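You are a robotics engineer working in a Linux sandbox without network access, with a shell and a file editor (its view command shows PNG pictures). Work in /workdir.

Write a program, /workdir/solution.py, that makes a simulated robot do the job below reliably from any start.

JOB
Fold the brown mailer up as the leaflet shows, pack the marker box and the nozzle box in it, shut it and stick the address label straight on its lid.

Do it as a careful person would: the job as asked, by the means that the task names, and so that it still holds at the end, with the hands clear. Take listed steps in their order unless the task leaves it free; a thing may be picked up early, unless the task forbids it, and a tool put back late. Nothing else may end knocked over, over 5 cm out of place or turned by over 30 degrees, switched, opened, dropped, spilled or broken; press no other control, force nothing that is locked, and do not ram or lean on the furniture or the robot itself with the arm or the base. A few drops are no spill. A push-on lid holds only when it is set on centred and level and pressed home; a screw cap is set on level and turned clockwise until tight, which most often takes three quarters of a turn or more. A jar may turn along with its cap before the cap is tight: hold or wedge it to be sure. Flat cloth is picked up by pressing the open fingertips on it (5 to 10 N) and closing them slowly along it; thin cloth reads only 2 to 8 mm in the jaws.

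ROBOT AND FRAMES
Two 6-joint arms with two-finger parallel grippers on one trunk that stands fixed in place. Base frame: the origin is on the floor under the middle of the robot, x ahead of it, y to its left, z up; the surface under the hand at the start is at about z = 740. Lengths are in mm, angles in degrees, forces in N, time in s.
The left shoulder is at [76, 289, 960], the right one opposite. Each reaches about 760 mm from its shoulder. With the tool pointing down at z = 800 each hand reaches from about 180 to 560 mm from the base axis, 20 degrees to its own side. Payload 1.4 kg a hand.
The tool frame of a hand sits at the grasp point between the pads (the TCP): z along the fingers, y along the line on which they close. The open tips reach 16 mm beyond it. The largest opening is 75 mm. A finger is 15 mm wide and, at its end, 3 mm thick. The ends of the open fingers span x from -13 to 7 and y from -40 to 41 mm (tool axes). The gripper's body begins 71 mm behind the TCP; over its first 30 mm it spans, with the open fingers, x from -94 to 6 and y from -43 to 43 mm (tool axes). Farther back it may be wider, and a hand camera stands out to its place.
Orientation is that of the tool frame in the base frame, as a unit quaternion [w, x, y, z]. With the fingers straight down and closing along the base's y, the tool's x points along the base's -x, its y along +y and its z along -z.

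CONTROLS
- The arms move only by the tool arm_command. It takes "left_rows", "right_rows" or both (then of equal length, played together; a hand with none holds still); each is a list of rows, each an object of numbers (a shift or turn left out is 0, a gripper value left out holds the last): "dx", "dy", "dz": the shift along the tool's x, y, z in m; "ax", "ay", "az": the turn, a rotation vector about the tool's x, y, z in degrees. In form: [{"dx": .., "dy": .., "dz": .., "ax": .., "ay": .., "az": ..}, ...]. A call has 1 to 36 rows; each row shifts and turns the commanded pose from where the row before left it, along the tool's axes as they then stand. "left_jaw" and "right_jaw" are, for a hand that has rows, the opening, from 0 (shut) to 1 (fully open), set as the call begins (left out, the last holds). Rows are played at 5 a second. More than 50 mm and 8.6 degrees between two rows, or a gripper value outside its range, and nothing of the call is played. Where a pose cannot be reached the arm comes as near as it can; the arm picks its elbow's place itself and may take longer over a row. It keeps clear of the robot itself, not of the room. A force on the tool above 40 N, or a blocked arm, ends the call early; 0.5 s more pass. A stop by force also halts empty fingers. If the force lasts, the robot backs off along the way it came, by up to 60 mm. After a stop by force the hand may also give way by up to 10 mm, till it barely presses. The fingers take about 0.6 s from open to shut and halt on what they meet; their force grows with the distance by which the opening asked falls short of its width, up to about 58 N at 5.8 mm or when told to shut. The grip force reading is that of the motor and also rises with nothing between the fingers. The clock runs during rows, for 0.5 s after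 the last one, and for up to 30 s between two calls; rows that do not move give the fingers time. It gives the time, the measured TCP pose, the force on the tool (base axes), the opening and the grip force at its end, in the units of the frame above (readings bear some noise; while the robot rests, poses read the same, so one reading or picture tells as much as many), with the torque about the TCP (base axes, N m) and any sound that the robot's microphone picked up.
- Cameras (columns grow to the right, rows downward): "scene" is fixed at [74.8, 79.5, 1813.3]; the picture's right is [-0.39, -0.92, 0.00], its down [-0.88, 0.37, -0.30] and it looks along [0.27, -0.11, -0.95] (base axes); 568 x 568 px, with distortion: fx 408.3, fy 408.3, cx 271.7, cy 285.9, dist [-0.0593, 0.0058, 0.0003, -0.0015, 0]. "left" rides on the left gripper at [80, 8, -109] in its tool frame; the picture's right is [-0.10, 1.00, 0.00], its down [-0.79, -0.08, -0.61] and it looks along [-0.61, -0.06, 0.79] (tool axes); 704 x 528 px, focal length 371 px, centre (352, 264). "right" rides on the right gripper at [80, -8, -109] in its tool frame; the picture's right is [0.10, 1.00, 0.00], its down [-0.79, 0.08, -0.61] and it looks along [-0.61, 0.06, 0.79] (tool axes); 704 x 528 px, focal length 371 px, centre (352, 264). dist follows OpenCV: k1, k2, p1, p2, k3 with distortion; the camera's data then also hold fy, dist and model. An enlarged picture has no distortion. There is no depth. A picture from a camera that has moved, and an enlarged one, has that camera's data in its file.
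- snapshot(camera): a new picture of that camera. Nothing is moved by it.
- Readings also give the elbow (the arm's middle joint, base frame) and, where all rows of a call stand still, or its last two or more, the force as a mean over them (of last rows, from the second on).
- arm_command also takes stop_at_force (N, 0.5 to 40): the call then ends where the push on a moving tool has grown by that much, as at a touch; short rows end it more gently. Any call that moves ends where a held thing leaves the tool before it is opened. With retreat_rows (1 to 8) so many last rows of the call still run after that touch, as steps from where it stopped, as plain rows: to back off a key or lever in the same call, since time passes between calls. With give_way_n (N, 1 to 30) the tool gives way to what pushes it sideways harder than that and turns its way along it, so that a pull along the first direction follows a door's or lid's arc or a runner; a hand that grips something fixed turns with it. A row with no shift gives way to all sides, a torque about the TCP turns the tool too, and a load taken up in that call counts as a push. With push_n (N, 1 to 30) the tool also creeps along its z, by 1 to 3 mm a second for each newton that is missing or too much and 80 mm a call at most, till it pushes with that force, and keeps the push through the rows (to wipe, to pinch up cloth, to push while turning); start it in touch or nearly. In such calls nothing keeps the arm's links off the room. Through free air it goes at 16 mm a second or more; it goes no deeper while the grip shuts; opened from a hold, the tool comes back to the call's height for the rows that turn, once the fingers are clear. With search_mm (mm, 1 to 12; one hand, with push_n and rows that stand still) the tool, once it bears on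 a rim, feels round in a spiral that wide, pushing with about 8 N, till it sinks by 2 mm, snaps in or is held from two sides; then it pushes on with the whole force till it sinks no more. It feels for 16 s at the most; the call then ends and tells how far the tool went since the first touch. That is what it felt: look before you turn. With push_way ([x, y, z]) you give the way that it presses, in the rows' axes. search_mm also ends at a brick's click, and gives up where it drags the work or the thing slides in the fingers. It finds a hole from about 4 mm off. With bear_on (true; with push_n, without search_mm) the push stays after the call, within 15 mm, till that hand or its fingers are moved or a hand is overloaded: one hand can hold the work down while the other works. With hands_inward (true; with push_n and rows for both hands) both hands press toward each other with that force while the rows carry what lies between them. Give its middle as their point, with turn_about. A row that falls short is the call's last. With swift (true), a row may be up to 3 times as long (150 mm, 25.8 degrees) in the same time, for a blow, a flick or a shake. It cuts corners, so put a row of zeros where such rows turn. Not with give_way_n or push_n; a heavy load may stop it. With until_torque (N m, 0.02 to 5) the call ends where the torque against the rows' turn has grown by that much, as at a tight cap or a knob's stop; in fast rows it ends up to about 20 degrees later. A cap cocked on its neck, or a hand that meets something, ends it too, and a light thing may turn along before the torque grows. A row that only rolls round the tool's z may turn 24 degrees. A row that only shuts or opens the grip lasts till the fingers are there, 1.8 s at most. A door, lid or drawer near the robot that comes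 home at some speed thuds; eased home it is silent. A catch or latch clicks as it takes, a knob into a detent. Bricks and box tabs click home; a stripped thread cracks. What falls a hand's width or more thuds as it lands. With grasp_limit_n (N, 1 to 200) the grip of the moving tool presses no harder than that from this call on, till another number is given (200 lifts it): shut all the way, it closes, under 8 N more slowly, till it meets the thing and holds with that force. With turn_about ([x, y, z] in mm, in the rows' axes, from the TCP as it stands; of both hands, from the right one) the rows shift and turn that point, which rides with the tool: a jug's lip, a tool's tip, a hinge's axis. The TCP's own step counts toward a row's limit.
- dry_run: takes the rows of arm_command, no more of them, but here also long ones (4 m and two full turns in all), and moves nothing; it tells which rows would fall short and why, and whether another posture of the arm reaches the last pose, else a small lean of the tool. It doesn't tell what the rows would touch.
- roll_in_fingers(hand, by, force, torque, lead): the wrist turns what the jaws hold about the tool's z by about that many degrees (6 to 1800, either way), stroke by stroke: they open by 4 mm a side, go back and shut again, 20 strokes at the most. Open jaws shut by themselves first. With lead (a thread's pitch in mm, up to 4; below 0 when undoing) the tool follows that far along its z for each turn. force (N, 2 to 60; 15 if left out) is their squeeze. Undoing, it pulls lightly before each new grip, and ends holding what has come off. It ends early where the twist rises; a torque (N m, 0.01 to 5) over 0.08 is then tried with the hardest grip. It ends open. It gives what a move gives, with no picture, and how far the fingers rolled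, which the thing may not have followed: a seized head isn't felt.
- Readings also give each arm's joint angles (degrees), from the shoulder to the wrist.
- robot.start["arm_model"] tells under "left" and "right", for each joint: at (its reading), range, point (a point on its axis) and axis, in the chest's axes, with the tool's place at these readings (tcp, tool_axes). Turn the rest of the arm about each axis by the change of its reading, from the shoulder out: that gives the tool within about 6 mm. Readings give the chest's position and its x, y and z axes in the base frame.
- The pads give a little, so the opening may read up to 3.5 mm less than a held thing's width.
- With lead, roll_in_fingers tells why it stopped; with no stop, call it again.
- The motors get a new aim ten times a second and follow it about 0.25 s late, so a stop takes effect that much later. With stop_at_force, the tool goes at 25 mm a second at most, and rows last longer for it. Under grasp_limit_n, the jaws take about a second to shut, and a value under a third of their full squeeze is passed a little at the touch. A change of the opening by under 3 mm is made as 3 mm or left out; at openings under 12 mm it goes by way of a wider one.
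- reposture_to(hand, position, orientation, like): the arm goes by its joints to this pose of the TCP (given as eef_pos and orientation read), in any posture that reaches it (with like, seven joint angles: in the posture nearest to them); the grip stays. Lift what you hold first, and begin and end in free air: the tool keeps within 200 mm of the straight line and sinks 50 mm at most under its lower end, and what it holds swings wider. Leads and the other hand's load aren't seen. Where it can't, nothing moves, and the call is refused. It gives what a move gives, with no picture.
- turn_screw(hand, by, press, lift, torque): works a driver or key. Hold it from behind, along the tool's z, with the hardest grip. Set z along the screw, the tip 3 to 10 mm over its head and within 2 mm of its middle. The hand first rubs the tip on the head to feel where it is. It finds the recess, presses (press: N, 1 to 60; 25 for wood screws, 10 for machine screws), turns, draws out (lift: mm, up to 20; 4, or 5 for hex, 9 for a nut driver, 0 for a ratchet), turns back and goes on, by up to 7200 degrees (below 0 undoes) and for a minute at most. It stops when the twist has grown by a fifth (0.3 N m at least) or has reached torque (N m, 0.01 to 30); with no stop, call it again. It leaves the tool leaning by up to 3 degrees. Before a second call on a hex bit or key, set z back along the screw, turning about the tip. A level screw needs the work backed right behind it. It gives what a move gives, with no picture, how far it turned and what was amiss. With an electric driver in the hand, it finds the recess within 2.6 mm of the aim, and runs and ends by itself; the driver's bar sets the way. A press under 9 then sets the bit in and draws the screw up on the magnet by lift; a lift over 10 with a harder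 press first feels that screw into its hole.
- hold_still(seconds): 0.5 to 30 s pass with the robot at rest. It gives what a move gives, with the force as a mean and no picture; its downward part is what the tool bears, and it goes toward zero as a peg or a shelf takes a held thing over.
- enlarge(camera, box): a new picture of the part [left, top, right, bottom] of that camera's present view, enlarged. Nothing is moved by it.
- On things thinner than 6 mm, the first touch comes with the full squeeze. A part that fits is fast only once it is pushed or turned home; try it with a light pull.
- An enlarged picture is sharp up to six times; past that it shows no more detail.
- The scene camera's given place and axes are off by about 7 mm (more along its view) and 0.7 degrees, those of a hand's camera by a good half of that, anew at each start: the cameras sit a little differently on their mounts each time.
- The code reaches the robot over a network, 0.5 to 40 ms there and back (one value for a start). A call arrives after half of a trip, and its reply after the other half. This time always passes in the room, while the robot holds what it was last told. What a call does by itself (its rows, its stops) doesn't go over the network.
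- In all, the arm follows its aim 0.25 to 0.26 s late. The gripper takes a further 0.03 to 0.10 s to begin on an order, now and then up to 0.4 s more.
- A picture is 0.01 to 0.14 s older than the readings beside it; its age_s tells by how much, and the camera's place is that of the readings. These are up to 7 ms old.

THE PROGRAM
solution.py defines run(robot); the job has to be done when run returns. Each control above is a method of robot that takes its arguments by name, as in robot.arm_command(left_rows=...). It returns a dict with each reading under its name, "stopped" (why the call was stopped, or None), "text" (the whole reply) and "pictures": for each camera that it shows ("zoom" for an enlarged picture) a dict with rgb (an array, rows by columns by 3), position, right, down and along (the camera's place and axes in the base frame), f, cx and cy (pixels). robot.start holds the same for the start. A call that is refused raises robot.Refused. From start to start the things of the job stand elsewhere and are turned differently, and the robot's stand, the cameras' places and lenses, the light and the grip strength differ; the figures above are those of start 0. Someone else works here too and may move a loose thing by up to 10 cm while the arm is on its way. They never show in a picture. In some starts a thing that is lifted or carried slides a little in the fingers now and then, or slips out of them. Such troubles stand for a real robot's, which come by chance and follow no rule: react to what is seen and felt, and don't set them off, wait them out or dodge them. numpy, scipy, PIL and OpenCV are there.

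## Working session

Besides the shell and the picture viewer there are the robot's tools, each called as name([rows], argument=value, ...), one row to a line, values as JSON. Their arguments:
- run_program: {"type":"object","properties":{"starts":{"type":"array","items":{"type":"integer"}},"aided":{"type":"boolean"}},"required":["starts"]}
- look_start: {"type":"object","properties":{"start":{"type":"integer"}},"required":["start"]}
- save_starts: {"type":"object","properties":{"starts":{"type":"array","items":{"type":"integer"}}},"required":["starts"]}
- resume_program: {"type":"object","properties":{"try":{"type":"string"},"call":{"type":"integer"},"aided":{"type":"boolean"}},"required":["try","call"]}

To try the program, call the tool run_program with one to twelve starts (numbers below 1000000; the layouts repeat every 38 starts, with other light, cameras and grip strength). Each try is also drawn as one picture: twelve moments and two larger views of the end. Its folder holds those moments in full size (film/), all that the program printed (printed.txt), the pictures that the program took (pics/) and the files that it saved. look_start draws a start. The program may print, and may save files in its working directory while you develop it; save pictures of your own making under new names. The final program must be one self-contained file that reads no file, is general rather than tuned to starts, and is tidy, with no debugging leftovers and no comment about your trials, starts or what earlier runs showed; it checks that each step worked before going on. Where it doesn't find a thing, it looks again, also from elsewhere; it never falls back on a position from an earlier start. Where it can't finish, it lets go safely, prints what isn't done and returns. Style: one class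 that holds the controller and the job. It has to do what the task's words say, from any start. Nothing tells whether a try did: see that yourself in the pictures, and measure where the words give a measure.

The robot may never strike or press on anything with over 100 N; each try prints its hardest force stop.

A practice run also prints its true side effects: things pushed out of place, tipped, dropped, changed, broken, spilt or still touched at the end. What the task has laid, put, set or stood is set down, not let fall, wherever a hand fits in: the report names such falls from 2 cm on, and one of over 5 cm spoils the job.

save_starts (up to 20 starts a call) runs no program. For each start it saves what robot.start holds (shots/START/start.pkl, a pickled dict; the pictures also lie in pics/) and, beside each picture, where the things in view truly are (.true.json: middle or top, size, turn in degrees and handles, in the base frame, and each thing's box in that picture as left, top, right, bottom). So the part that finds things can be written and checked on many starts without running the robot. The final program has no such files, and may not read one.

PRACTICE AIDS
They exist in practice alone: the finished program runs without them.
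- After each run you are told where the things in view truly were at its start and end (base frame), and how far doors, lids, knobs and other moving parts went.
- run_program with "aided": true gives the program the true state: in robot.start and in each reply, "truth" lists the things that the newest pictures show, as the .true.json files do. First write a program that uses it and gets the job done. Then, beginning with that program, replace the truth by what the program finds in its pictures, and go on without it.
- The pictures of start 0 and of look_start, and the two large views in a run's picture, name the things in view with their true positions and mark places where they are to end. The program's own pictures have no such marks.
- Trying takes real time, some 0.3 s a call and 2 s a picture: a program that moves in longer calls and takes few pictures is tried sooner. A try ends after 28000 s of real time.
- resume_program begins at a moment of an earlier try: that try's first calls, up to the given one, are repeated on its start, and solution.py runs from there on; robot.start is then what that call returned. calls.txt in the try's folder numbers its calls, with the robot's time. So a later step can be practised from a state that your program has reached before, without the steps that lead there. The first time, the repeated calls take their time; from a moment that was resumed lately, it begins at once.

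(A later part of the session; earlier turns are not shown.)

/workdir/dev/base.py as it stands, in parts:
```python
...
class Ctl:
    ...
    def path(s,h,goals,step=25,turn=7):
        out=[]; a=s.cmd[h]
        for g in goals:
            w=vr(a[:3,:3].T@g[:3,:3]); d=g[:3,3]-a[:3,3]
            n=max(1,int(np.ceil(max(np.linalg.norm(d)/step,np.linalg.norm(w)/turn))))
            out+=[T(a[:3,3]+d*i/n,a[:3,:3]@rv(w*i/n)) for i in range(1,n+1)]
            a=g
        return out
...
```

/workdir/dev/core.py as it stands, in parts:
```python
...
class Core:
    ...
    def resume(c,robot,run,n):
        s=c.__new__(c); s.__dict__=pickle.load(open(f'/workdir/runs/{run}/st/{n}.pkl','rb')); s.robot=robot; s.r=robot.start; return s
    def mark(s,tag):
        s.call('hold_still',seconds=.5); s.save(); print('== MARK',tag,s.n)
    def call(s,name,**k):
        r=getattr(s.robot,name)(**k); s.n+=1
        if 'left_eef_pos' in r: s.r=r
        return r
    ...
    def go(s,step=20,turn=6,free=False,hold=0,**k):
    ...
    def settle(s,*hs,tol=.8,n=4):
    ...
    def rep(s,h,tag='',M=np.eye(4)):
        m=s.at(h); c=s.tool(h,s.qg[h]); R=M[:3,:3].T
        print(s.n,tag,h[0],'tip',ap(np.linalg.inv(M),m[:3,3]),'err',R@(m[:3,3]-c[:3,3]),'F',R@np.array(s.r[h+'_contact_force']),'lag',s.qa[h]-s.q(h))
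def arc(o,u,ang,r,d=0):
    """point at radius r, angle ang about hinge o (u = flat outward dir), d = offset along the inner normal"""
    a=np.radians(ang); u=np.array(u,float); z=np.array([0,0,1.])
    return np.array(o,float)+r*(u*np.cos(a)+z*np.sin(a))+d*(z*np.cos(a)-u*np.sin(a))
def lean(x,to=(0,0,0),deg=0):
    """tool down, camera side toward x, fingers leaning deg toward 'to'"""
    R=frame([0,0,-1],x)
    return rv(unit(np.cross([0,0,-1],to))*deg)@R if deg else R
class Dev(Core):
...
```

resume_program(try="017_start35", call=33, aided=true)

```text
start 35: the program ran to its end; ended at 70 s after 27 calls; force stops 0; side effects: parcel is still touched; picture: runs/018_start35/film.png
truly, at the start (base frame, mm): brown mailer middle [408.0, -31.0, 741.0], turned -90.0 degrees; marker box middle [412.0, 330.0, 758.0], turned 32.0 degrees; brown mailer inside top [412.0, -31.0, 743.0], turned -90.0 degrees; nozzle box middle [483.0, 375.0, 758.0], turned 32.0 degrees; address label middle [463.0, -379.0, 815.0], turned -95.0 degrees; brown mailer right front ear middle [321.0, -147.0, 741.0], turned to -0.0 degrees (shut 90.0, open 0.0); brown mailer front wall middle [319.0, -32.0, 741.0], turned to 0.0 degrees (shut 90.0, open 0.0); brown mailer right outer wall middle [408.0, -157.0, 741.0], turned to -0.0 degrees (shut 90.0, open 0.0); brown mailer right wall top middle [409.0, -193.0, 741.0], turned to 0.0 degrees (shut 90.0, open 0.0); brown mailer right inner wall middle [409.0, -228.0, 741.0], turned to 0.0 degrees (shut 90.0, open 0.0); brown mailer left front ear middle [320.0, 83.0, 741.0], turned to -0.0 degrees (shut 90.0, open 0.0); brown mailer left wall top middle [407.0, 131.0, 741.0], turned to 0.0 degrees (shut 90.0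, open 0.0); brown mailer left inner wall middle [407.0, 166.0, 741.0], turned to 0.0 degrees (shut 90.0, open 0.0); brown mailer left outer wall middle [407.0, 95.0, 741.0], turned to -0.0 degrees (shut 90.0, open 0.0); brown mailer right back ear middle [496.0, -146.0, 741.0], turned to 0.0 degrees (shut 90.0, open 0.0); brown mailer back wall middle [497.0, -31.0, 741.0], turned to -0.0 degrees (shut 90.0, open 0.0)
truly, at the end (base frame, mm): brown mailer middle [413.0, -31.0, 741.0], turned -88.0 degrees; marker box middle [412.0, 330.0, 758.0], turned 32.0 degrees; brown mailer inside top [417.0, -31.0, 743.0], turned -88.0 degrees; nozzle box middle [483.0, 375.0, 758.0], turned 32.0 degrees; address label middle [463.0, -379.0, 815.0], turned -95.0 degrees; brown mailer left inner wall middle [407.0, 166.0, 742.0], turned to 0.0 degrees (shut 90.0, open 0.0); brown mailer left wall top middle [408.0, 131.0, 742.0], turned to 0.0 degrees (shut 90.0, open 0.0); brown mailer front wall middle [325.0, -33.0, 742.0], turned to 0.9 degrees (shut 90.0, open 0.0); brown mailer back wall middle [502.0, -28.0, 741.0], turned to 0.0 degrees (shut 90.0, open 0.0); brown mailer right outer wall middle [417.0, -157.0, 742.0], turned to 0.1 degrees (shut 90.0, open 0.0); brown mailer left outer wall middle [409.0, 95.0, 742.0], turned to 0.2 degrees (shut 90.0, open 0.0); brown mailer right front ear middle [329.0, -148.0, 742.0], turned to 0.0 degrees (shut 90.0, open 0.0); brown mailer left front ear middle [322.0, 82.0, 742.0], turned to 0.0 degrees (shut 90.0, open 0.0); brown mailer left back ear middle [497.0, 87.0, 742.0], turned to 0.0 degrees (shut 90.0, open 0.0); web order board middle [452.0, 344.0, 744.0], turned 32.0 degrees; brown mailer right inner wall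 middle [419.0, -228.0, 742.0], turned to -0.0 degrees (shut 90.0, open 0.0)
truly, parts that move: brown mailer right front ear turns from 90 (shut) to 0 (open) degrees: -0 at the start, -0 to -0 on the way, 0 at the end; brown mailer front wall turns from 90 (shut) to 0 (open) degrees: 0 at the start, 0 to 0.9 on the way, 0.9 at the end; brown mailer right outer wall turns from 90 (shut) to 0 (open) degrees: -0 at the start, -0 to 0.1 on the way, 0.1 at the end; brown mailer right wall top turns from 90 (shut) to 0 (open) degrees: 0 at the start, 0 to 0 on the way, -0 at the end; brown mailer right inner wall turns from 90 (shut) to 0 (open) degrees: 0 at the start, 0 to 0 on the way, -0 at the end; brown mailer left front ear turns from 90 (shut) to 0 (open) degrees: -0 at the start, -0 to -0 on the way, 0 at the end; brown mailer left wall top turns from 90 (shut) to 0 (open) degrees: 0 at the start, -0.1 to 7.1 on the way, 0 at the end; brown mailer left inner wall turns from 90 (shut) to 0 (open) degrees: 0 at the start, 0 to 6.6 on the way, 0 at the end
8 4 land 5.3 -2.3 t0 -1.4 -1.6 (0.3,0.8|5,1.2|0.5 -0.1 -0.0) (0.4,1.3|5,0.7|0.7 -0.1 -0.0) (0.3,2.5|4,1.1|1.2 -0.1 -0.0) (0.4,4.3|3,2.4|1.8 -0.0 -0.0) (0.4,5.5|5,1.6|2.1 0.3 0.1) (0.5,8.9|3,1.7|2.7 1.2 0.9) (0.9,12.4|4,1.1|3.4 2.0 1.7) (1.5,17.9|4,0.4|4.5 3.3 2.9) (3.0,26.0|4,0.8|6.2 5.2 4.8) (5.5,35.3|4,0.5|8.4 7.1 6.6)
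60 rel  | M (array([ 1., -0.,  1.]), -88.0, 0)
```

```bash
cd /workdir; ls; ls dev runs
```

```text
dev
pics
runs
shots
solution.py
start0
summ.py
dev:
__pycache__
base.py
core.py
geom.py
mont.py
rect0.py
stub.py
vis.py

runs:
003_start1
004_start5
005_start35
005_start5
006_start5
007_start5
008_start6
009_start5
010_start5
011_start35
012_start35
013_start35
014_start35
015_start35
016_start35
017_start35
018_start35
```

```bash
cd /workdir; cat dev/base.py dev/core.py; cat solution.py
```

```text
import numpy as np, json, pickle, os
from scipy.spatial.transform import Rotation as Rot
def rv(v): return Rot.from_rotvec(np.radians(np.asarray(v,float))).as_matrix()
def vr(R): return np.degrees(Rot.from_matrix(R).as_rotvec())
def quat(q): return Rot.from_quat([q[1],q[2],q[3],q[0]]).as_matrix()
def unit(v): v=np.asarray(v,float); return v/np.linalg.norm(v)
def T(p,R=np.eye(3)):
    M=np.eye(4); M[:3,:3]=R; M[:3,3]=p; return M
def frame(z,x):
    z=unit(z); x=np.asarray(x,float); x=unit(x-z*(x@z)); return np.c_[x,np.cross(z,x),z]
DOWN=frame([0,0,-1],[-1,0,0])
np.set_printoptions(precision=1,suppress=True,linewidth=170)
class Ctl:
    def __init__(s,robot):
        s.robot=robot; s.r=robot.start; s.n=0
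        s.cmd={h:s.pose(h) for h in('left','right')}
    def pose(s,h): return T(s.r[h+'_eef_pos'],quat(s.r[h+'_orientation']))
    def call(s,name,**k):
        r=getattr(s.robot,name)(**k); s.n+=1
        if 'left_eef_pos' in r: s.r=r
        return r
    def path(s,h,goals,step=25,turn=7):
        out=[]; a=s.cmd[h]
        for g in goals:
            w=vr(a[:3,:3].T@g[:3,:3]); d=g[:3,3]-a[:3,3]
            n=max(1,int(np.ceil(max(np.linalg.norm(d)/step,np.linalg.norm(w)/turn))))
            out+=[T(a[:3,3]+d*i/n,a[:3,:3]@rv(w*i/n)) for i in range(1,n+1)]
            a=g
        return out
    def go(s,step=25,turn=7,**k):
        P={h:s.path(h,k.pop(h),step,turn) for h in('left','right') if h in k}
        n=max(len(p) for p in P.values())
        for h in P: P[h]+=[P[h][-1]]*(n-len(P[h]))
        for i in range(0,n,36):
            a=dict(k)
            for h in P:
                rows=[]
                for g in P[h][i:i+36]:
                    D=np.linalg.inv(s.cmd[h])@g; s.cmd[h]=g
                    rows.append(dict(zip(('dx','dy','dz','ax','ay','az'),map(float,[*D[:3,3]/1000,*vr(D[:3,:3])]))))
                a[h+'_rows']=rows
            r=s.call('arm_command',**a)
            if r['stopped']:
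                print('STOP',r['stopped'])
                for h in P: s.cmd[h]=s.pose(h)
                break
        return r
    def rep(s,h,tag=''):
        m=s.pose(h); c=s.cmd[h]
        print(s.n,tag,h[0],'pos',m[:3,3],'err',m[:3,3]-c[:3,3],vr(m[:3,:3]@c[:3,:3].T),'F',np.array(s.r[h+'_contact_force']),'w',s.r[h+'_width'],'q',np.array(s.r[h+'_joint angles']))
class Arm:
    def __init__(s,m,chest=np.array([0,0,960.])):
        k=[0,1,3,4,5,6]
        s.at=np.array(m['at'])[k]; s.rng=np.array(m['range'])[k]; s.pt=np.array(m['point'])[k]+chest
        s.ax=np.array([unit(m['axis'][i]) for i in k])
        U,_,V=np.linalg.svd(np.array(m['tool_axes']).T); s.tool=T(np.array(m['tcp'])+chest,U@V)
    def fk(s,q,full=False):
        M=np.eye(4); P=[];A=[]
        for i in range(6):
            P.append(M[:3,:3]@s.pt[i]+M[:3,3]); A.append(M[:3,:3]@s.ax[i])
            R=rv(s.ax[i]*(q[i]-s.at[i])); M=M@T(s.pt[i]-R@s.pt[i],R)
        M=M@s.tool
        return (M,np.array(P),np.array(A)) if full else M
    def jac(s,q):
        M,P,A=s.fk(q,True)
        return M,np.r_[np.cross(A,M[:3,3]-P).T*np.pi/180,A.T]
    def ik(s,G,q=None,margin=0):
        q=np.array(s.at if q is None else q,float); W=np.array([1,1,1,3,3,3.])
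        for it in range(60):
            M,J=s.jac(q); e=np.r_[G[:3,3]-M[:3,3],vr(G[:3,:3]@M[:3,:3].T)]*W
            if np.abs(e).max()<0.05: break
            J=J*W[:,None]; d=np.linalg.solve(J.T@J+0.1*np.eye(6),J.T@e)
            d*=min(1,20/max(np.abs(d).max(),1e-9))
            q=np.clip(q+d,s.rng[:,0]+margin,s.rng[:,1]-margin)
        return q,np.linalg.norm(e)
def joints(r,h): return np.array(r[h+'_joint angles'])[[0,1,3,4,5,6]]
from vis import *
HANDS=('left','right'); SIDE={'left':-1,'right':1}
STIFF=np.array([80,80,80,10,10,10.])
DEAD=np.array([.24,.75,.55,.38,.38,.36])
def between(a,b,t): return T(a[:3,3]+(b[:3,3]-a[:3,3])*t,a[:3,:3]@rv(t*vr(a[:3,:3].T@b[:3,:3])))
def gap(a,b): return np.linalg.norm(a[:3,3]-b[:3,3]),np.linalg.norm(vr(a[:3,:3].T@b[:3,:3]))
class Core:
    def __init__(s,robot):
        s.robot=robot; s.r=robot.start; s.n=0; s.snaps={}
        s.arm={h:Arm(s.r['arm_model'][h]) for h in HANDS}
        s.off={h:np.zeros(6) for h in HANDS}; s.fix={h:np.zeros(3) for h in HANDS}; s.way={h:np.zeros(6) for h in HANDS}
        s.load={};s.aim={};s.qa={};s.qg={};s.goal={}; s.tip=np.array([0,0,16.])
        for h in HANDS: s.anchor(h)
    def save(s):
        d={k:v for k,v in s.__dict__.items() if k not in('robot','r')}
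        os.makedirs('st',exist_ok=True); pickle.dump(d,open(f'st/{s.n}.pkl','wb'))
    @classmethod
    def resume(c,robot,run,n):
        s=c.__new__(c); s.__dict__=pickle.load(open(f'/workdir/runs/{run}/st/{n}.pkl','rb')); s.robot=robot; s.r=robot.start; return s
    def mark(s,tag):
        s.call('hold_still',seconds=.5); s.save(); print('== MARK',tag,s.n)
    def call(s,name,**k):
        r=getattr(s.robot,name)(**k); s.n+=1
        if 'left_eef_pos' in r: s.r=r
        return r
    def read(s,h): return T(s.r[h+'_eef_pos'],quat(s.r[h+'_orientation']))
    def q(s,h): return s.arm[h].ik(s.read(h),joints(s.r,h),-5)[0]
    def tool(s,h,q):
        M=s.arm[h].fk(q+s.off[h])@T(s.tip); M[:3,3]+=s.fix[h]; return M
    def at(s,h): return s.tool(h,s.q(h))
    def solve(s,h,G,q=None):
        G=G@T(-s.tip); G[:3,3]-=s.fix[h]
        q,e=s.arm[h].ik(G,(s.qg[h] if q is None else q)+s.off[h],4); return q-s.off[h],e
    def anchor(s,h):
        s.aim[h]=s.read(h); s.qa[h]=s.q(h); s.qg[h]=s.qa[h].copy(); s.way[h]=np.zeros(6); s.load[h]=np.zeros(3)
    def line(s,h,goals,step,turn):
        a=s.tool(h,s.qg[h]); q=s.qg[h]; fa=s.load[h]; out=[]
        for g in goals:
            g,f=g if isinstance(g,tuple) else (g,np.zeros(3)); f=np.array(f,float)
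            d,w=gap(a,g); n=max(1,int(np.ceil(max(d/step,w/turn,np.linalg.norm(f-fa)/(step/5))-.01)))
            for i in range(1,n+1):
                q,e=s.solve(h,between(a,g,i/n),q); out.append((q,fa+(f-fa)*i/n))
            if e>6: raise RuntimeError(f'UNREACH {h} {g[:3,3]} {e:.0f} {q}')
            a=g; fa=f
        return out
    def swing(s,h,G):
        q,e=s.solve(h,G)
        if e>1: q,e=s.solve(h,G,np.array([0,30,90,40,90,0.]))
        if e>6: raise RuntimeError(f'UNREACH {h} {G[:3,3]} {e:.0f} {q}')
        n=max(1,int(abs(q-s.qg[h]).max()/5)+1); return [(s.qg[h]+(q-s.qg[h])*i/n,np.zeros(3)) for i in range(1,n+1)]
    def bend(s,h,q,f):
        M,P,A=s.arm[h].fk(q,True)
        return np.degrees(np.cross(A,ap(M,s.tip)-P)@f/1000/STIFF)
    def go(s,step=20,turn=6,free=False,hold=0,**k):
        Q={}
        for h in HANDS:
            if h in k:
                g=k.pop(h); g=g if isinstance(g,list) else [g]
                Q[h]=s.swing(h,g[0]) if free else s.line(h,g,step,turn)
        C={}
        for h in Q:
            C[h]=[]; last=s.qg[h]+s.bend(h,s.qg[h],s.load[h])
            for q,f in Q[h]:
                n=q+s.bend(h,q,f); s.way[h]=np.clip(s.way[h]+(n-last)/.1,-1,1); last=n
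                s.qg[h]=q; s.load[h]=f; C[h].append(n+DEAD*s.way[h])
            C[h]+=[C[h][-1]]*hold
        return s.play(C,**k)
    def play(s,C,**k):
        P={}
        for h in C:
            P[h]=[]; a=s.aim[h]
            for q in C[h]:
                g=s.arm[h].fk(q); d,w=gap(a,g); n=int(max(d/45,w/8))+1
                P[h]+=[between(a,g,i/n) for i in range(1,n+1)]; a=g
            s.qa[h]=C[h][-1]
        n=max(len(p) for p in P.values())
        for h in P: P[h]+=[P[h][-1]]*(n-len(P[h]))
        for i in range(0,n,36):
            a=dict(k)
            for h in P:
                a[h+'_rows']=[]
                for g in P[h][i:i+36]:
                    D=np.linalg.inv(s.aim[h])@g; s.aim[h]=g
                    a[h+'_rows'].append(dict(zip(('dx','dy','dz','ax','ay','az'),map(float,[*D[:3,3]/1000,*vr(D[:3,:3])]))))
            r=s.call('arm_command',**a)
            extra=[l for l in r['text'].split('\n') if not l.startswith(('time','left_','right_','chest','left joints','right joints','stops so far'))]
            if extra: print('  >>',s.n,' | '.join(extra)[:400])
            if 'out of reach' in r['text']: raise RuntimeError('short')
            if r['stopped']:
                for h in HANDS: s.anchor(h)
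                break
        return r
    def jaw(s,h,mm,**k):
        return s.play({h:[s.qa[h]]*3},**{h+'_jaw':float(mm/75)},**k)
    def settle(s,*hs,tol=.8,n=4):
        for it in range(n):
            C={}
            for h in hs:
                q=s.q(h); e=s.qg[h]-q
                if gap(s.tool(h,q),s.tool(h,s.qg[h]))[0]<tol: continue
                lead=s.qa[h]-q; big=abs(e)>.04
                same=lead*np.sign(e)>.7*DEAD
                C[h]=[np.where(big,np.where(same,s.qa[h]+e,s.qg[h]+.8*DEAD*np.sign(e)),s.qa[h])]
                s.way[h]=np.where(big,np.sign(e),s.way[h])
            if not C: break
            s.play(C)
    def snap(s,h):
        r=s.call('snapshot',camera=h); s.truth={t['name'].replace('brown mailer ',''):t for t in r.get('truth',[])}; return r['pictures'][h]
    def rep(s,h,tag='',M=np.eye(4)):
        m=s.at(h); c=s.tool(h,s.qg[h]); R=M[:3,:3].T
        print(s.n,tag,h[0],'tip',ap(np.linalg.inv(M),m[:3,3]),'err',R@(m[:3,3]-c[:3,3]),'F',R@np.array(s.r[h+'_contact_force']),'lag',s.qa[h]-s.q(h))
def arc(o,u,ang,r,d=0):
    """point at radius r, angle ang about hinge o (u = flat outward dir), d = offset along the inner normal"""
    a=np.radians(ang); u=np.array(u,float); z=np.array([0,0,1.])
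    return np.array(o,float)+r*(u*np.cos(a)+z*np.sin(a))+d*(z*np.cos(a)-u*np.sin(a))
def lean(x,to=(0,0,0),deg=0):
    """tool down, camera side toward x, fingers leaning deg toward 'to'"""
    R=frame([0,0,-1],x)
    return rv(unit(np.cross([0,0,-1],to))*deg)@R if deg else R
class Dev(Core):
    def setup5(s):
        s.off={'left':np.array([.09,.41,.15,.48,1.14,.61]),'right':np.array([.35,-.05,.7,-1.3,1.95,-1.7])}
        s.fix={'left':np.array([1.9,.2,0.]),'right':np.array([-2.,2.,-1.])}
        s.M=T([365,-44,740],rv([0,0,-100]))
    def setup35(s):
        s.off={'left':np.array([1.2,1.1,-1.1,2.8,4.0,-.3]),'right':np.array([-.46,.73,-.74,1.0,-1.18,-4.07])}
        s.fix={'left':np.array([5.5,-2.2,-.5]),'right':np.array([.7,-.9,-1.9])}
        s.M=T([408,-31,740],rv([0,0,-89.8])); s.sc=s.r['pictures']['scene']
    def P(s,p,R,f=None): return s.M@T(p,R) if f is None else (s.M@T(p,R),s.M[:3,:3]@f)
    def st(s,tag='',cam='scene',zoom=True):
        if cam=='scene' and zoom:
            sc=s.sc; u=proj(sc,campose(sc),ap(s.M,[0,40,30])); w=sc['f']*260/np.linalg.norm(s.M[:3,3]-sc['position'])
            r=s.call('enlarge',camera='scene',box=[float(max(0,u[0]-w)),float(max(0,u[1]-w)),float(min(567,u[0]+w)),float(min(567,u[1]+w))])
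        else: r=s.call('snapshot',camera=cam)
        s.truth={t['name'].replace('brown mailer ',''):t for t in r.get('truth',[])}
        ab=lambda n:''.join(w[0] for w in n.split()) 
        m=s.truth.get('brown mailer'); 
        print(s.n,tag,' '.join('%s=%d'%(ab(n),t['now']) for n,t in sorted(s.truth.items()) if 'now' in t and abs(t['now'])>1),'| M',m and (ap(np.linalg.inv(s.M),m['centre']).round(),m['yaw'],m['tilt']))
import sys; sys.path.insert(0,'/workdir/dev')
from core import *
def trial(c,h,e,u,L,cam,deg,pre,jaw,names):
    P=c.P;M=c.M; u=np.array(u,float); e=np.array(e,float); z=np.array([0,0,1.]); o=e-u*L
    R=lean(cam,-u,deg); sg=np.sign(R[:,1]@u); Q=lambda p,f=(0,0,0):(P(p,R)@T([0,-sg*jaw/2,0]),M[:3,:3]@f)
    tip=lambda:ap(np.linalg.inv(M)@c.at(h),[0,sg*jaw/2,0])
    c.go(**{h:Q(e+u*8+z*25),h+'_jaw':jaw/75})
    c.go(**{h:Q(e+u*3+z*6)},step=5); c.settle(h)
    c.go(**{h:Q(e+u*3-z,-1.5*z)},step=2); t1=tip()
    c.go(**{h:[Q(e-z,-3*u-3*z),Q(e-z,-pre*u-3*z)]},step=5); t0=tip(); out=[]
    for f,a in ((-1.5,0),(0,0),(1,0),(1.5,2),(1.5,4),(1.5,7),(1.5,11),(1.5,16),(1.5,24),(1.5,34)):
        a=np.degrees(a/L)
        c.go(**{h:Q(arc(o,u,a,L)-z,arc([0,0,0],u,a,-pre,f))},step=2); d=tip()-t0; F=M[:3,:3].T@c.r[h+'_contact_force']
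        r=c.call('enlarge',camera=h,box=[230,150,480,300])
        out.append('(%.1f,%.1f|%.0f,%.1f|%s)'%(-d@u,d[2],F@u,-F[2],' '.join(str(t['now']) for n in names for t in r['truth'] if n in t['name'])))
        if -d@u>14: break
    print(deg,pre,'land %.1f %.1f t0 %.1f %.1f'%((t1-e)@u,t1[2],(t0-e)@u,t0[2]),*out)
    c.go(**{h:[Q(tip()+u*25+z*5),Q(e+u*20+z*25)]},step=10)
    return -d@u<=14
def run(robot):
    c=Dev.resume(robot,'017_start35',33); c.M=T([413,-30.3,740],rv([0,0,-88.2]))
    for deg,pre,jaw in ((8,4,60),(20,4,25),(40,4,14)):
        if trial(c,'left',[-228,0,0],[-1,0,0],135,[0,-1,0],deg,pre,jaw,['left outer','left wall top','left inner']): break
    c.st('rel','left')
```

```bash
cd /workdir; cat dev/vis.py; cat dev/stub.py dev/mont.py
```

```text
from base import *
import cv2
from scipy.ndimage import map_coordinates
HALF=[(0,-110.5),(6,-112),(10,-116),(12,-121.2),(89,-121.2),(91,-119),(117,-117.5),(142,-103),(142,-64),(138,-59.5),None,
      (145,-57.3),(158,-57.3),None,(162,-53.7),(228,-51),(228,-42),(230.7,-38),(230.7,-21),(228,-17),(228,17),(230.7,21),(230.7,38),(228,42),(228,51),(162,53.7),None,(158,57.3),(145,57.3),None,
      (138,59.5),(142,64),(142,103),(117,117.5),(96,119),None,(96,128),(108,135),(120,146),(129,157),(138,171),(138,205),(84,225),None,(77.5,233),(77.5,272),(75.5,280),(72,285),(65,290),(57,291),(0,291)]
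def outline(step=5):
    P=[];N=[]
    for a,b in zip(HALF,HALF[1:]):
        if a is None or b is None: continue
        a=np.array(a,float);b=np.array(b,float);L=np.linalg.norm(b-a);n=max(1,int(L/step))
        for t in (np.arange(n)+.5)/n:
            d=(b-a)/L
            for s in(1,-1):
                P.append([s*(a+(b-a)*t)[0],(a+(b-a)*t)[1],0]);N.append([s*d[1],-d[0],0])
    return np.array(P),np.array(N)
def campose(p):
    R=np.c_[p['right'],p['down'],p['along']];U,_,V=np.linalg.svd(R);return T(p['position'],U@V)
def proj(p,C,P):
    Q=(P-C[:3,3])@C[:3,:3]; z=np.maximum(Q[...,2],1)
    return np.stack([Q[...,0]/z*p['f']+p['cx'],Q[...,1]/z*p['f']+p['cy']],-1)
def ap(M,P): return np.asarray(P,float)@M[:3,:3].T+M[:3,3]
GRIP=np.array([(0,528),(20,410),(85,320),(215,225),(247,192),(262,200),(258,300),(240,385),(352,398),(352,425),(440,430),(440,240),(452,212),(468,216),(555,335),(645,410),(560,528)])
def gripmask(h):
    m=np.zeros((528,704),'u1'); g=GRIP.copy()
    if h=='left': g[:,0]=703-g[:,0]
    cv2.fillPoly(m,[g],1); return cv2.dilate(m,np.ones((21,21),'u1'))
def cardness(rgb):
    f=cv2.GaussianBlur(rgb.astype('f4'),(0,0),0.8); return (f[...,0]-f[...,2])/(f.sum(-1)+40)
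def samp(F,u): return map_coordinates(F,[u[...,1],u[...,0]],order=1,mode='nearest')
def fitcam(p,C,M,mask,ranges=(45,35,25,15,10,6,4,3,3)):
    F=cardness(p['rgb']); P,N=outline(4); P=ap(M,P); N=N@M[:3,:3].T; H,W=F.shape
    for rg in ranges:
        u=proj(p,C,P); t=proj(p,C,P+np.cross([0,0,1],N))-u; t/=np.linalg.norm(t,axis=1)[:,None]+1e-9
        n=np.c_[t[:,1],-t[:,0]]; n*=np.sign(((proj(p,C,P+N)-u)*n).sum(1))[:,None]
        ok=(u[:,0]>3)&(u[:,0]<W-4)&(u[:,1]>3)&(u[:,1]<H-4)
        ok[ok]=mask[u[ok,1].astype(int),u[ok,0].astype(int)]==0
        s=np.arange(-rg-2,rg+2.1,.5); L=u[ok,None]+n[ok,None]*s[None,:,None]
        v=samp(F,L); g=(v[:,:-6]-v[:,6:])*(samp(mask.astype('f4'),L[:,3:-3])<.01)
        k=g.argmax(1); i=np.arange(len(k)); st=g[i,k]; kk=np.clip(k,1,g.shape[1]-2)
        a,b,c=g[i,kk-1],g[i,kk],g[i,kk+1]
        d=s[3:-3][kk]+.5*np.clip(.5*(a-c)/(a-2*b+c-1e-9),-1,1)
        good=st>0.04; Pk=P[ok][good]; nk=n[ok][good]; tg=(u[ok]+n[ok]*d[:,None])[good]
        for it in range(4):
            res=lambda x:((proj(p,C@T(x[:3],rv(x[3:])),Pk)-tg)*nk).sum(1)
            r=res(np.zeros(6)); J=np.array([(res(e*.01)-r)/.01 for e in np.eye(6)]).T
            w=1/(1+(r/max(.6,rg/5))**2)
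            x=-np.linalg.solve(J.T@(J*w[:,None])+np.diag([.1]*3+[2]*3)*rg/5,J.T@(w*r)); C=C@T(x[:3],rv(x[3:]))
    return C,np.median(abs(r)),(abs(r)<1.5).sum(),ok.sum(),(Pk,r)
def find_tips(p,h):
    out=[]
    for u0,v0 in (((250,205),(457,222)) if h=='right' else ((247,222),(454,205))):
        x0,y0=u0-40,v0-40; w=cv2.resize(p['rgb'][y0:y0+110,x0:x0+80],None,fx=4,fy=4,interpolation=cv2.INTER_CUBIC).astype('f4')
        f=w[...,0]; hi=np.percentile(f[:160],60); lo=np.percentile(f[-60:],12)
        m=cv2.morphologyEx((f<(hi+lo)/2+.08*(hi-lo)).astype('u1'),cv2.MORPH_OPEN,np.ones((9,9),'u1'))
        n,l,st,_=cv2.connectedComponentsWithStats(m); k=1+np.argmax(st[1:,4]); ys,xs=np.nonzero(l==k); top=ys.min()
        out.append([x0+(xs[ys<top+12].mean()+.5)/4-.5,y0+top/4-.5])
    return np.array(out)
import sys,runpy; sys.path.insert(0,'/workdir/dev')
from vis import *
class Stub:
    class Refused(Exception): pass
    def __init__(s,k):
        s.start=pickle.load(open(f'/workdir/shots/{k}/start.pkl','rb')); T_={}
        for c in('scene','left','right'):
            for t in json.load(open(f'/workdir/shots/{k}/pics/000_{c}.true.json'))['things']: T_[t['name']]=t
        s.start['truth']=list(T_.values()); s.r=dict(s.start)
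        s.A={h:Arm(s.r['arm_model'][h]) for h in('left','right')}; s.P={h:T(s.r[h+'_eef_pos'],quat(s.r[h+'_orientation'])) for h in s.A}; s.q={h:joints(s.r,h) for h in s.A}
    def arm_command(s,**k):
        s.r=dict(s.r)
        for h in s.A:
            for w in k.get(h+'_rows',[]):
                s.P[h]=s.P[h]@T([w['dx']*1e3,w['dy']*1e3,w['dz']*1e3],rv([w['ax'],w['ay'],w['az']])); q,e=s.A[h].ik(s.P[h],s.q[h]); D=np.array([.24,.75,.55,.38,.38,.36]); s.q[h]=np.clip(s.q[h],q-D,q+D)
            F=s.A[h].fk(s.q[h]); s.r[h+'_eef_pos']=F[:3,3]; s.r[h+'_orientation']=np.roll(Rot.from_matrix(F[:3,:3]).as_quat(),1); s.r[h+'_joint angles']=np.insert(s.q[h],2,0)
            if h+'_jaw' in k: s.r[h+'_width']=75*k[h+'_jaw']
        s.r['text']='time'; return s.r
    def hold_still(s,**k): return s.r
    def snapshot(s,camera): return dict(pictures={camera:s.start['pictures'][camera]},truth=s.start['truth'])
    def enlarge(s,camera,box): return dict(pictures={'zoom':s.start['pictures'][camera]},truth=s.start['truth'])
if __name__=='__main__':
    os.makedirs('/tmp/stub',exist_ok=True); os.chdir('/tmp/stub'); runpy.run_path('/workdir/solution.py')['run'](Stub(int(sys.argv[1])))
import sys
from PIL import Image, ImageDraw
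import os
def mont(files,cols=3,scale=1.0,out='/tmp/m.png',crop=None):
    ims=[Image.open(f).convert('RGB') for f in files]
    if crop: ims=[i.crop(crop) for i in ims]
    ims=[i.resize((int(i.width*scale),int(i.height*scale)),Image.LANCZOS) for i in ims]
    w=max(i.width for i in ims);h=max(i.height for i in ims)
    W=Image.new('RGB',(w*min(cols,len(ims)),h*((len(ims)+cols-1)//cols)))
    for k,i in enumerate(ims):
        ImageDraw.Draw(i).text((3,3),os.path.basename(files[k])[:-4],fill=(255,255,0))
        W.paste(i,((k%cols)*w,(k//cols)*h))
    W.save(out)
if __name__=='__main__':
    mont(sys.argv[3:],int(sys.argv[1]),float(sys.argv[2]))
```

View /workdir/start0/pics/000_scene.png

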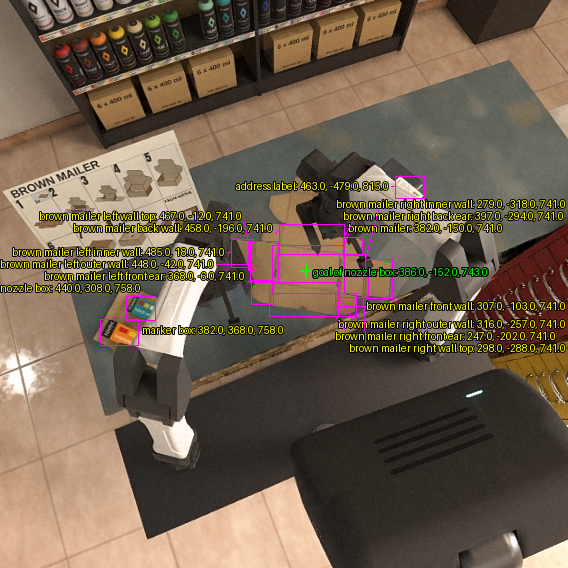

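```bash
cd /workdir; ls pics runs/018_start35 runs/018_start35/* | head -80; cat runs/018_start35/calls.txt | tail -8 | cut -c1-300
```

```text
runs/018_start35/calls.txt
runs/018_start35/film.png
runs/018_start35/printed.txt
runs/018_start35/solution.py

pics:

runs/018_start35:
calls.txt
film
film.png
pics
printed.txt
solution.py

runs/018_start35/film:
00_0s.png
01_5s.png
02_11s.png
03_22s.png
04_28s.png
05_34s.png
06_39s.png
07_45s.png
08_52s.png
09_63s.png
10_69s.png
11_70s.png

runs/018_start35/pics:
051_zoom.json
051_zoom.png
053_zoom.json
053_zoom.png
055_zoom.json
055_zoom.png
057_zoom.json
057_zoom.png
059_zoom.json
059_zoom.png
062_zoom.json
062_zoom.png
064_zoom.json
064_zoom.png
066_zoom.json
066_zoom.png
068_zoom.json
068_zoom.png
071_zoom.json
071_zoom.png
073_left.json
073_left.png
53 65.6 s arm_command
54 65.6 s enlarge
55 67.0 s arm_command
56 67.1 s enlarge
57 68.6 s arm_command
58 68.7 s enlarge
59 70.2 s arm_command
60 70.3 s snapshot
```

```bash
cd /workdir; cat runs/017_start35/solution.py | tail -25; cat runs/018_start35/printed.txt | tail; python dev/mont.py 2 0.8 runs/018_start35/film/10_69s.png runs/018_start35/pics/073_left.png
```

```text
from core import *
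def trial(c,h,e,u,L,cam,deg,pre,jaw=14,mu=.6):
    P=c.P;M=c.M; u=np.array(u,float); e=np.array(e,float); z=np.array([0,0,1.]); o=e-u*L
    R=lean(cam,-u,deg); sg=np.sign(R[:,1]@u); Q=lambda p,f=(0,0,0):(P(p,R)@T([0,-sg*jaw/2,0]),M[:3,:3]@f)
    tip=lambda:ap(np.linalg.inv(M)@c.at(h),[0,sg*jaw/2,0])
    c.go(**{h:Q(e+u*8+z*25),h+'_jaw':jaw/75})
    c.go(**{h:Q(e+u*2+z*6)},step=5); c.settle(h)
    c.go(**{h:Q(e+u*2,-1.5*z)},step=2)
    c.go(**{h:[Q(e-z,-3*u-3*z),Q(e-z,-pre*u-3*z)]},step=5); t0=tip(); out=[]
    for f,a in ((0,0),(mu*pre/2,0),(mu*pre,0),(mu*pre,4),(mu*pre,10),(mu*pre,20)):
        c.go(**{h:Q(arc(o,u,a,L)-z,arc([0,0,0],u,a,-pre,f))},step=3); d=tip()-t0; F=M[:3,:3].T@c.r[h+'_contact_force']
        out.append('(%.1f,%.1f|%.0f,%.1f)'%(-d@u,d[2],F@u,-F[2]))
        if F@u<pre/3: break
    print(deg,pre,'t0 %.1f %.1f'%((t0-e)@u,t0[2]),*out); c.st('',h)
    c.go(**{h:[Q(tip()+u*25+z*5),Q(e+u*20+z*25)]},step=10)
def run(robot):
    c=Dev.resume(robot,'014_start35',4); P=c.P; M=c.M
    for deg,pre in ((10,5),(40,5),(10,10),(25,10)):
        try: trial(c,'right',[35,-121.3,0],[0,-1,0],65,[1,0,0],deg,pre,14 if deg>20 else 30)
        except RuntimeError as e: print(e); c.anchor('right')
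    c.go(left=[P([-20,10,3],lean([-1,0,0],[1,0,0],20)),P([-150,0,100],lean([0,-1,0]))]); RR=lean([1,0,0],[-1,0,0],20)
    c.go(right=[P([30,-60,60],RR)],right_jaw=1); c.go(right=[P([20,0,10],RR)]); c.go(right=[P([20,0,3],RR),P([20,0,2],RR,[0,0,-18])],step=10)
    c.mark('rhold')
    trial(c,'left',[-228,0,0],[-1,0,0],135,[0,-1,0],25,5)
    c.st('rel','left')
8 4 land 5.3 -2.3 t0 -1.4 -1.6 (0.3,0.8|5,1.2|0.5 -0.1 -0.0) (0.4,1.3|5,0.7|0.7 -0.1 -0.0) (0.3,2.5|4,1.1|1.2 -0.1 -0.0) (0.4,4.3|3,2.4|1.8 -0.0 -0.0) (0.4,5.5|5,1.6|2.1 0.3 0.1) (0.5,8.9|3,1.7|2.7 1.2 0.9) (0.9,12.4|4,1.1|3.4 2.0 1.7) (1.5,17.9|4,0.4|4.5 3.3 2.9) (3.0,26.0|4,0.8|6.2 5.2 4.8) (5.5,35.3|4,0.5|8.4 7.1 6.6)
60 rel  | M (array([ 1., -0.,  1.]), -88.0, 0)
```

View /tmp/m.png

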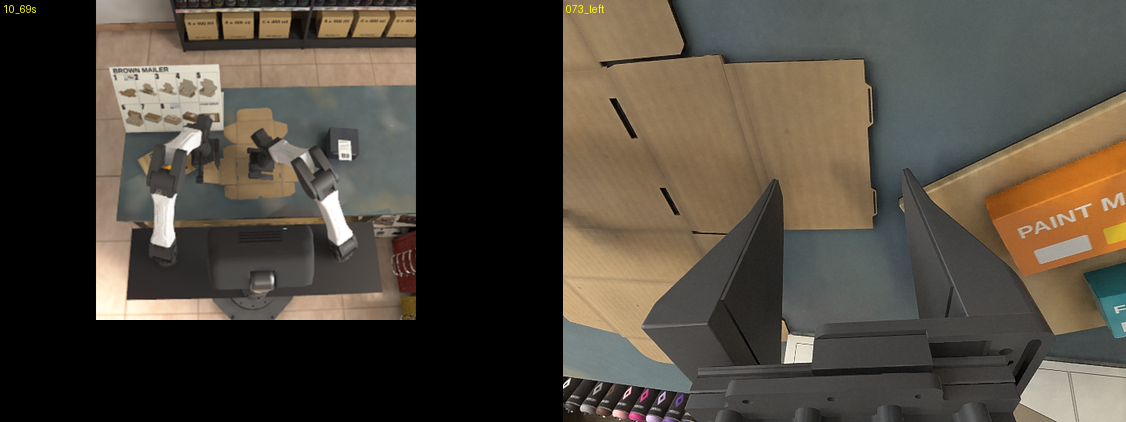

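```bash
cd /workdir
cat > solution.py <<'E'
import sys; sys.path.insert(0,'/workdir/dev')
from core import *
def ang(c,h,names):
    r=c.call('enlarge',camera=h,box=[130,50,580,400]); return ' '.join(str(t['now']) for n in names for t in r['truth'] if n in t['name'])
def run(robot):
    c=Dev.resume(robot,'017_start35',33); c.M=T([413,-30.3,740],rv([0,0,-88.2]))
    h='left'; e=np.array([-228.,0,0]); u=np.array([-1.,0,0]); L=135; jaw=60; pre=4; names=['left outer','left wall top','left inner']
    P=c.P;M=c.M; z=np.array([0,0,1.]); o=e-u*L
    def Q(p,f=(0,0,0),deg=8):
        R=lean([0,-1,0],-u,deg); sg=np.sign(R[:,1]@u); return (P(p,R)@T([0,-sg*jaw/2,0]),M[:3,:3]@f)
    c.go(**{h:Q(e+u*8+z*25),h+'_jaw':jaw/75})
    c.go(**{h:Q(e+u*3+z*6)},step=5); c.settle(h)
    c.go(**{h:Q(e+u*3-z,-1.5*z)},step=2)
    c.go(**{h:[Q(e-z,-3*u-3*z),Q(e-z,-pre*u-3*z)]},step=5)
    c.go(**{h:[Q(e-z,-pre*u+f*z) for f in (-1.5,0,1)]+[Q(arc(o,u,a,L)-z,arc([0,0,0],u,a,-pre,1.5)) for a in (1,2,3,5,7,10)]},step=2)
    for a,r,p,deg in ((15,134,3,12),(25,133,2,20),(35,130,1,30),(45,125,0,35)):
        c.go(**{h:Q(arc(o,u,a,r)-z,arc([0,0,0],u,a,-p,1),deg)},step=5,turn=3); c.rep(h,str(a),M); print(ang(c,h,names))
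    c.mark('lifted')
    for a,r,p,deg in ((55,110,0,40),(65,90,0,45),(75,70,0,45),(85,55,0,45)):
        c.go(**{h:Q(arc(o,u,a,r)-z,arc([0,0,0],u,a,-p,1),deg)},step=8,turn=3); c.rep(h,str(a),M); print(ang(c,h,names))
    c.mark('85')
E
python dev/stub.py 35 2>&1 | tail -3
```

```text
58 85 l tip [ -99.7 -108.8  201.8] err [ -23.1 -108.8  126.8] F [-0.2 -0.3  1.2] lag [ -3.5  33.1 -11.4 -23.6  -3.4  -0.1]
-0.0 0.0 0.0
== MARK 85 60
```

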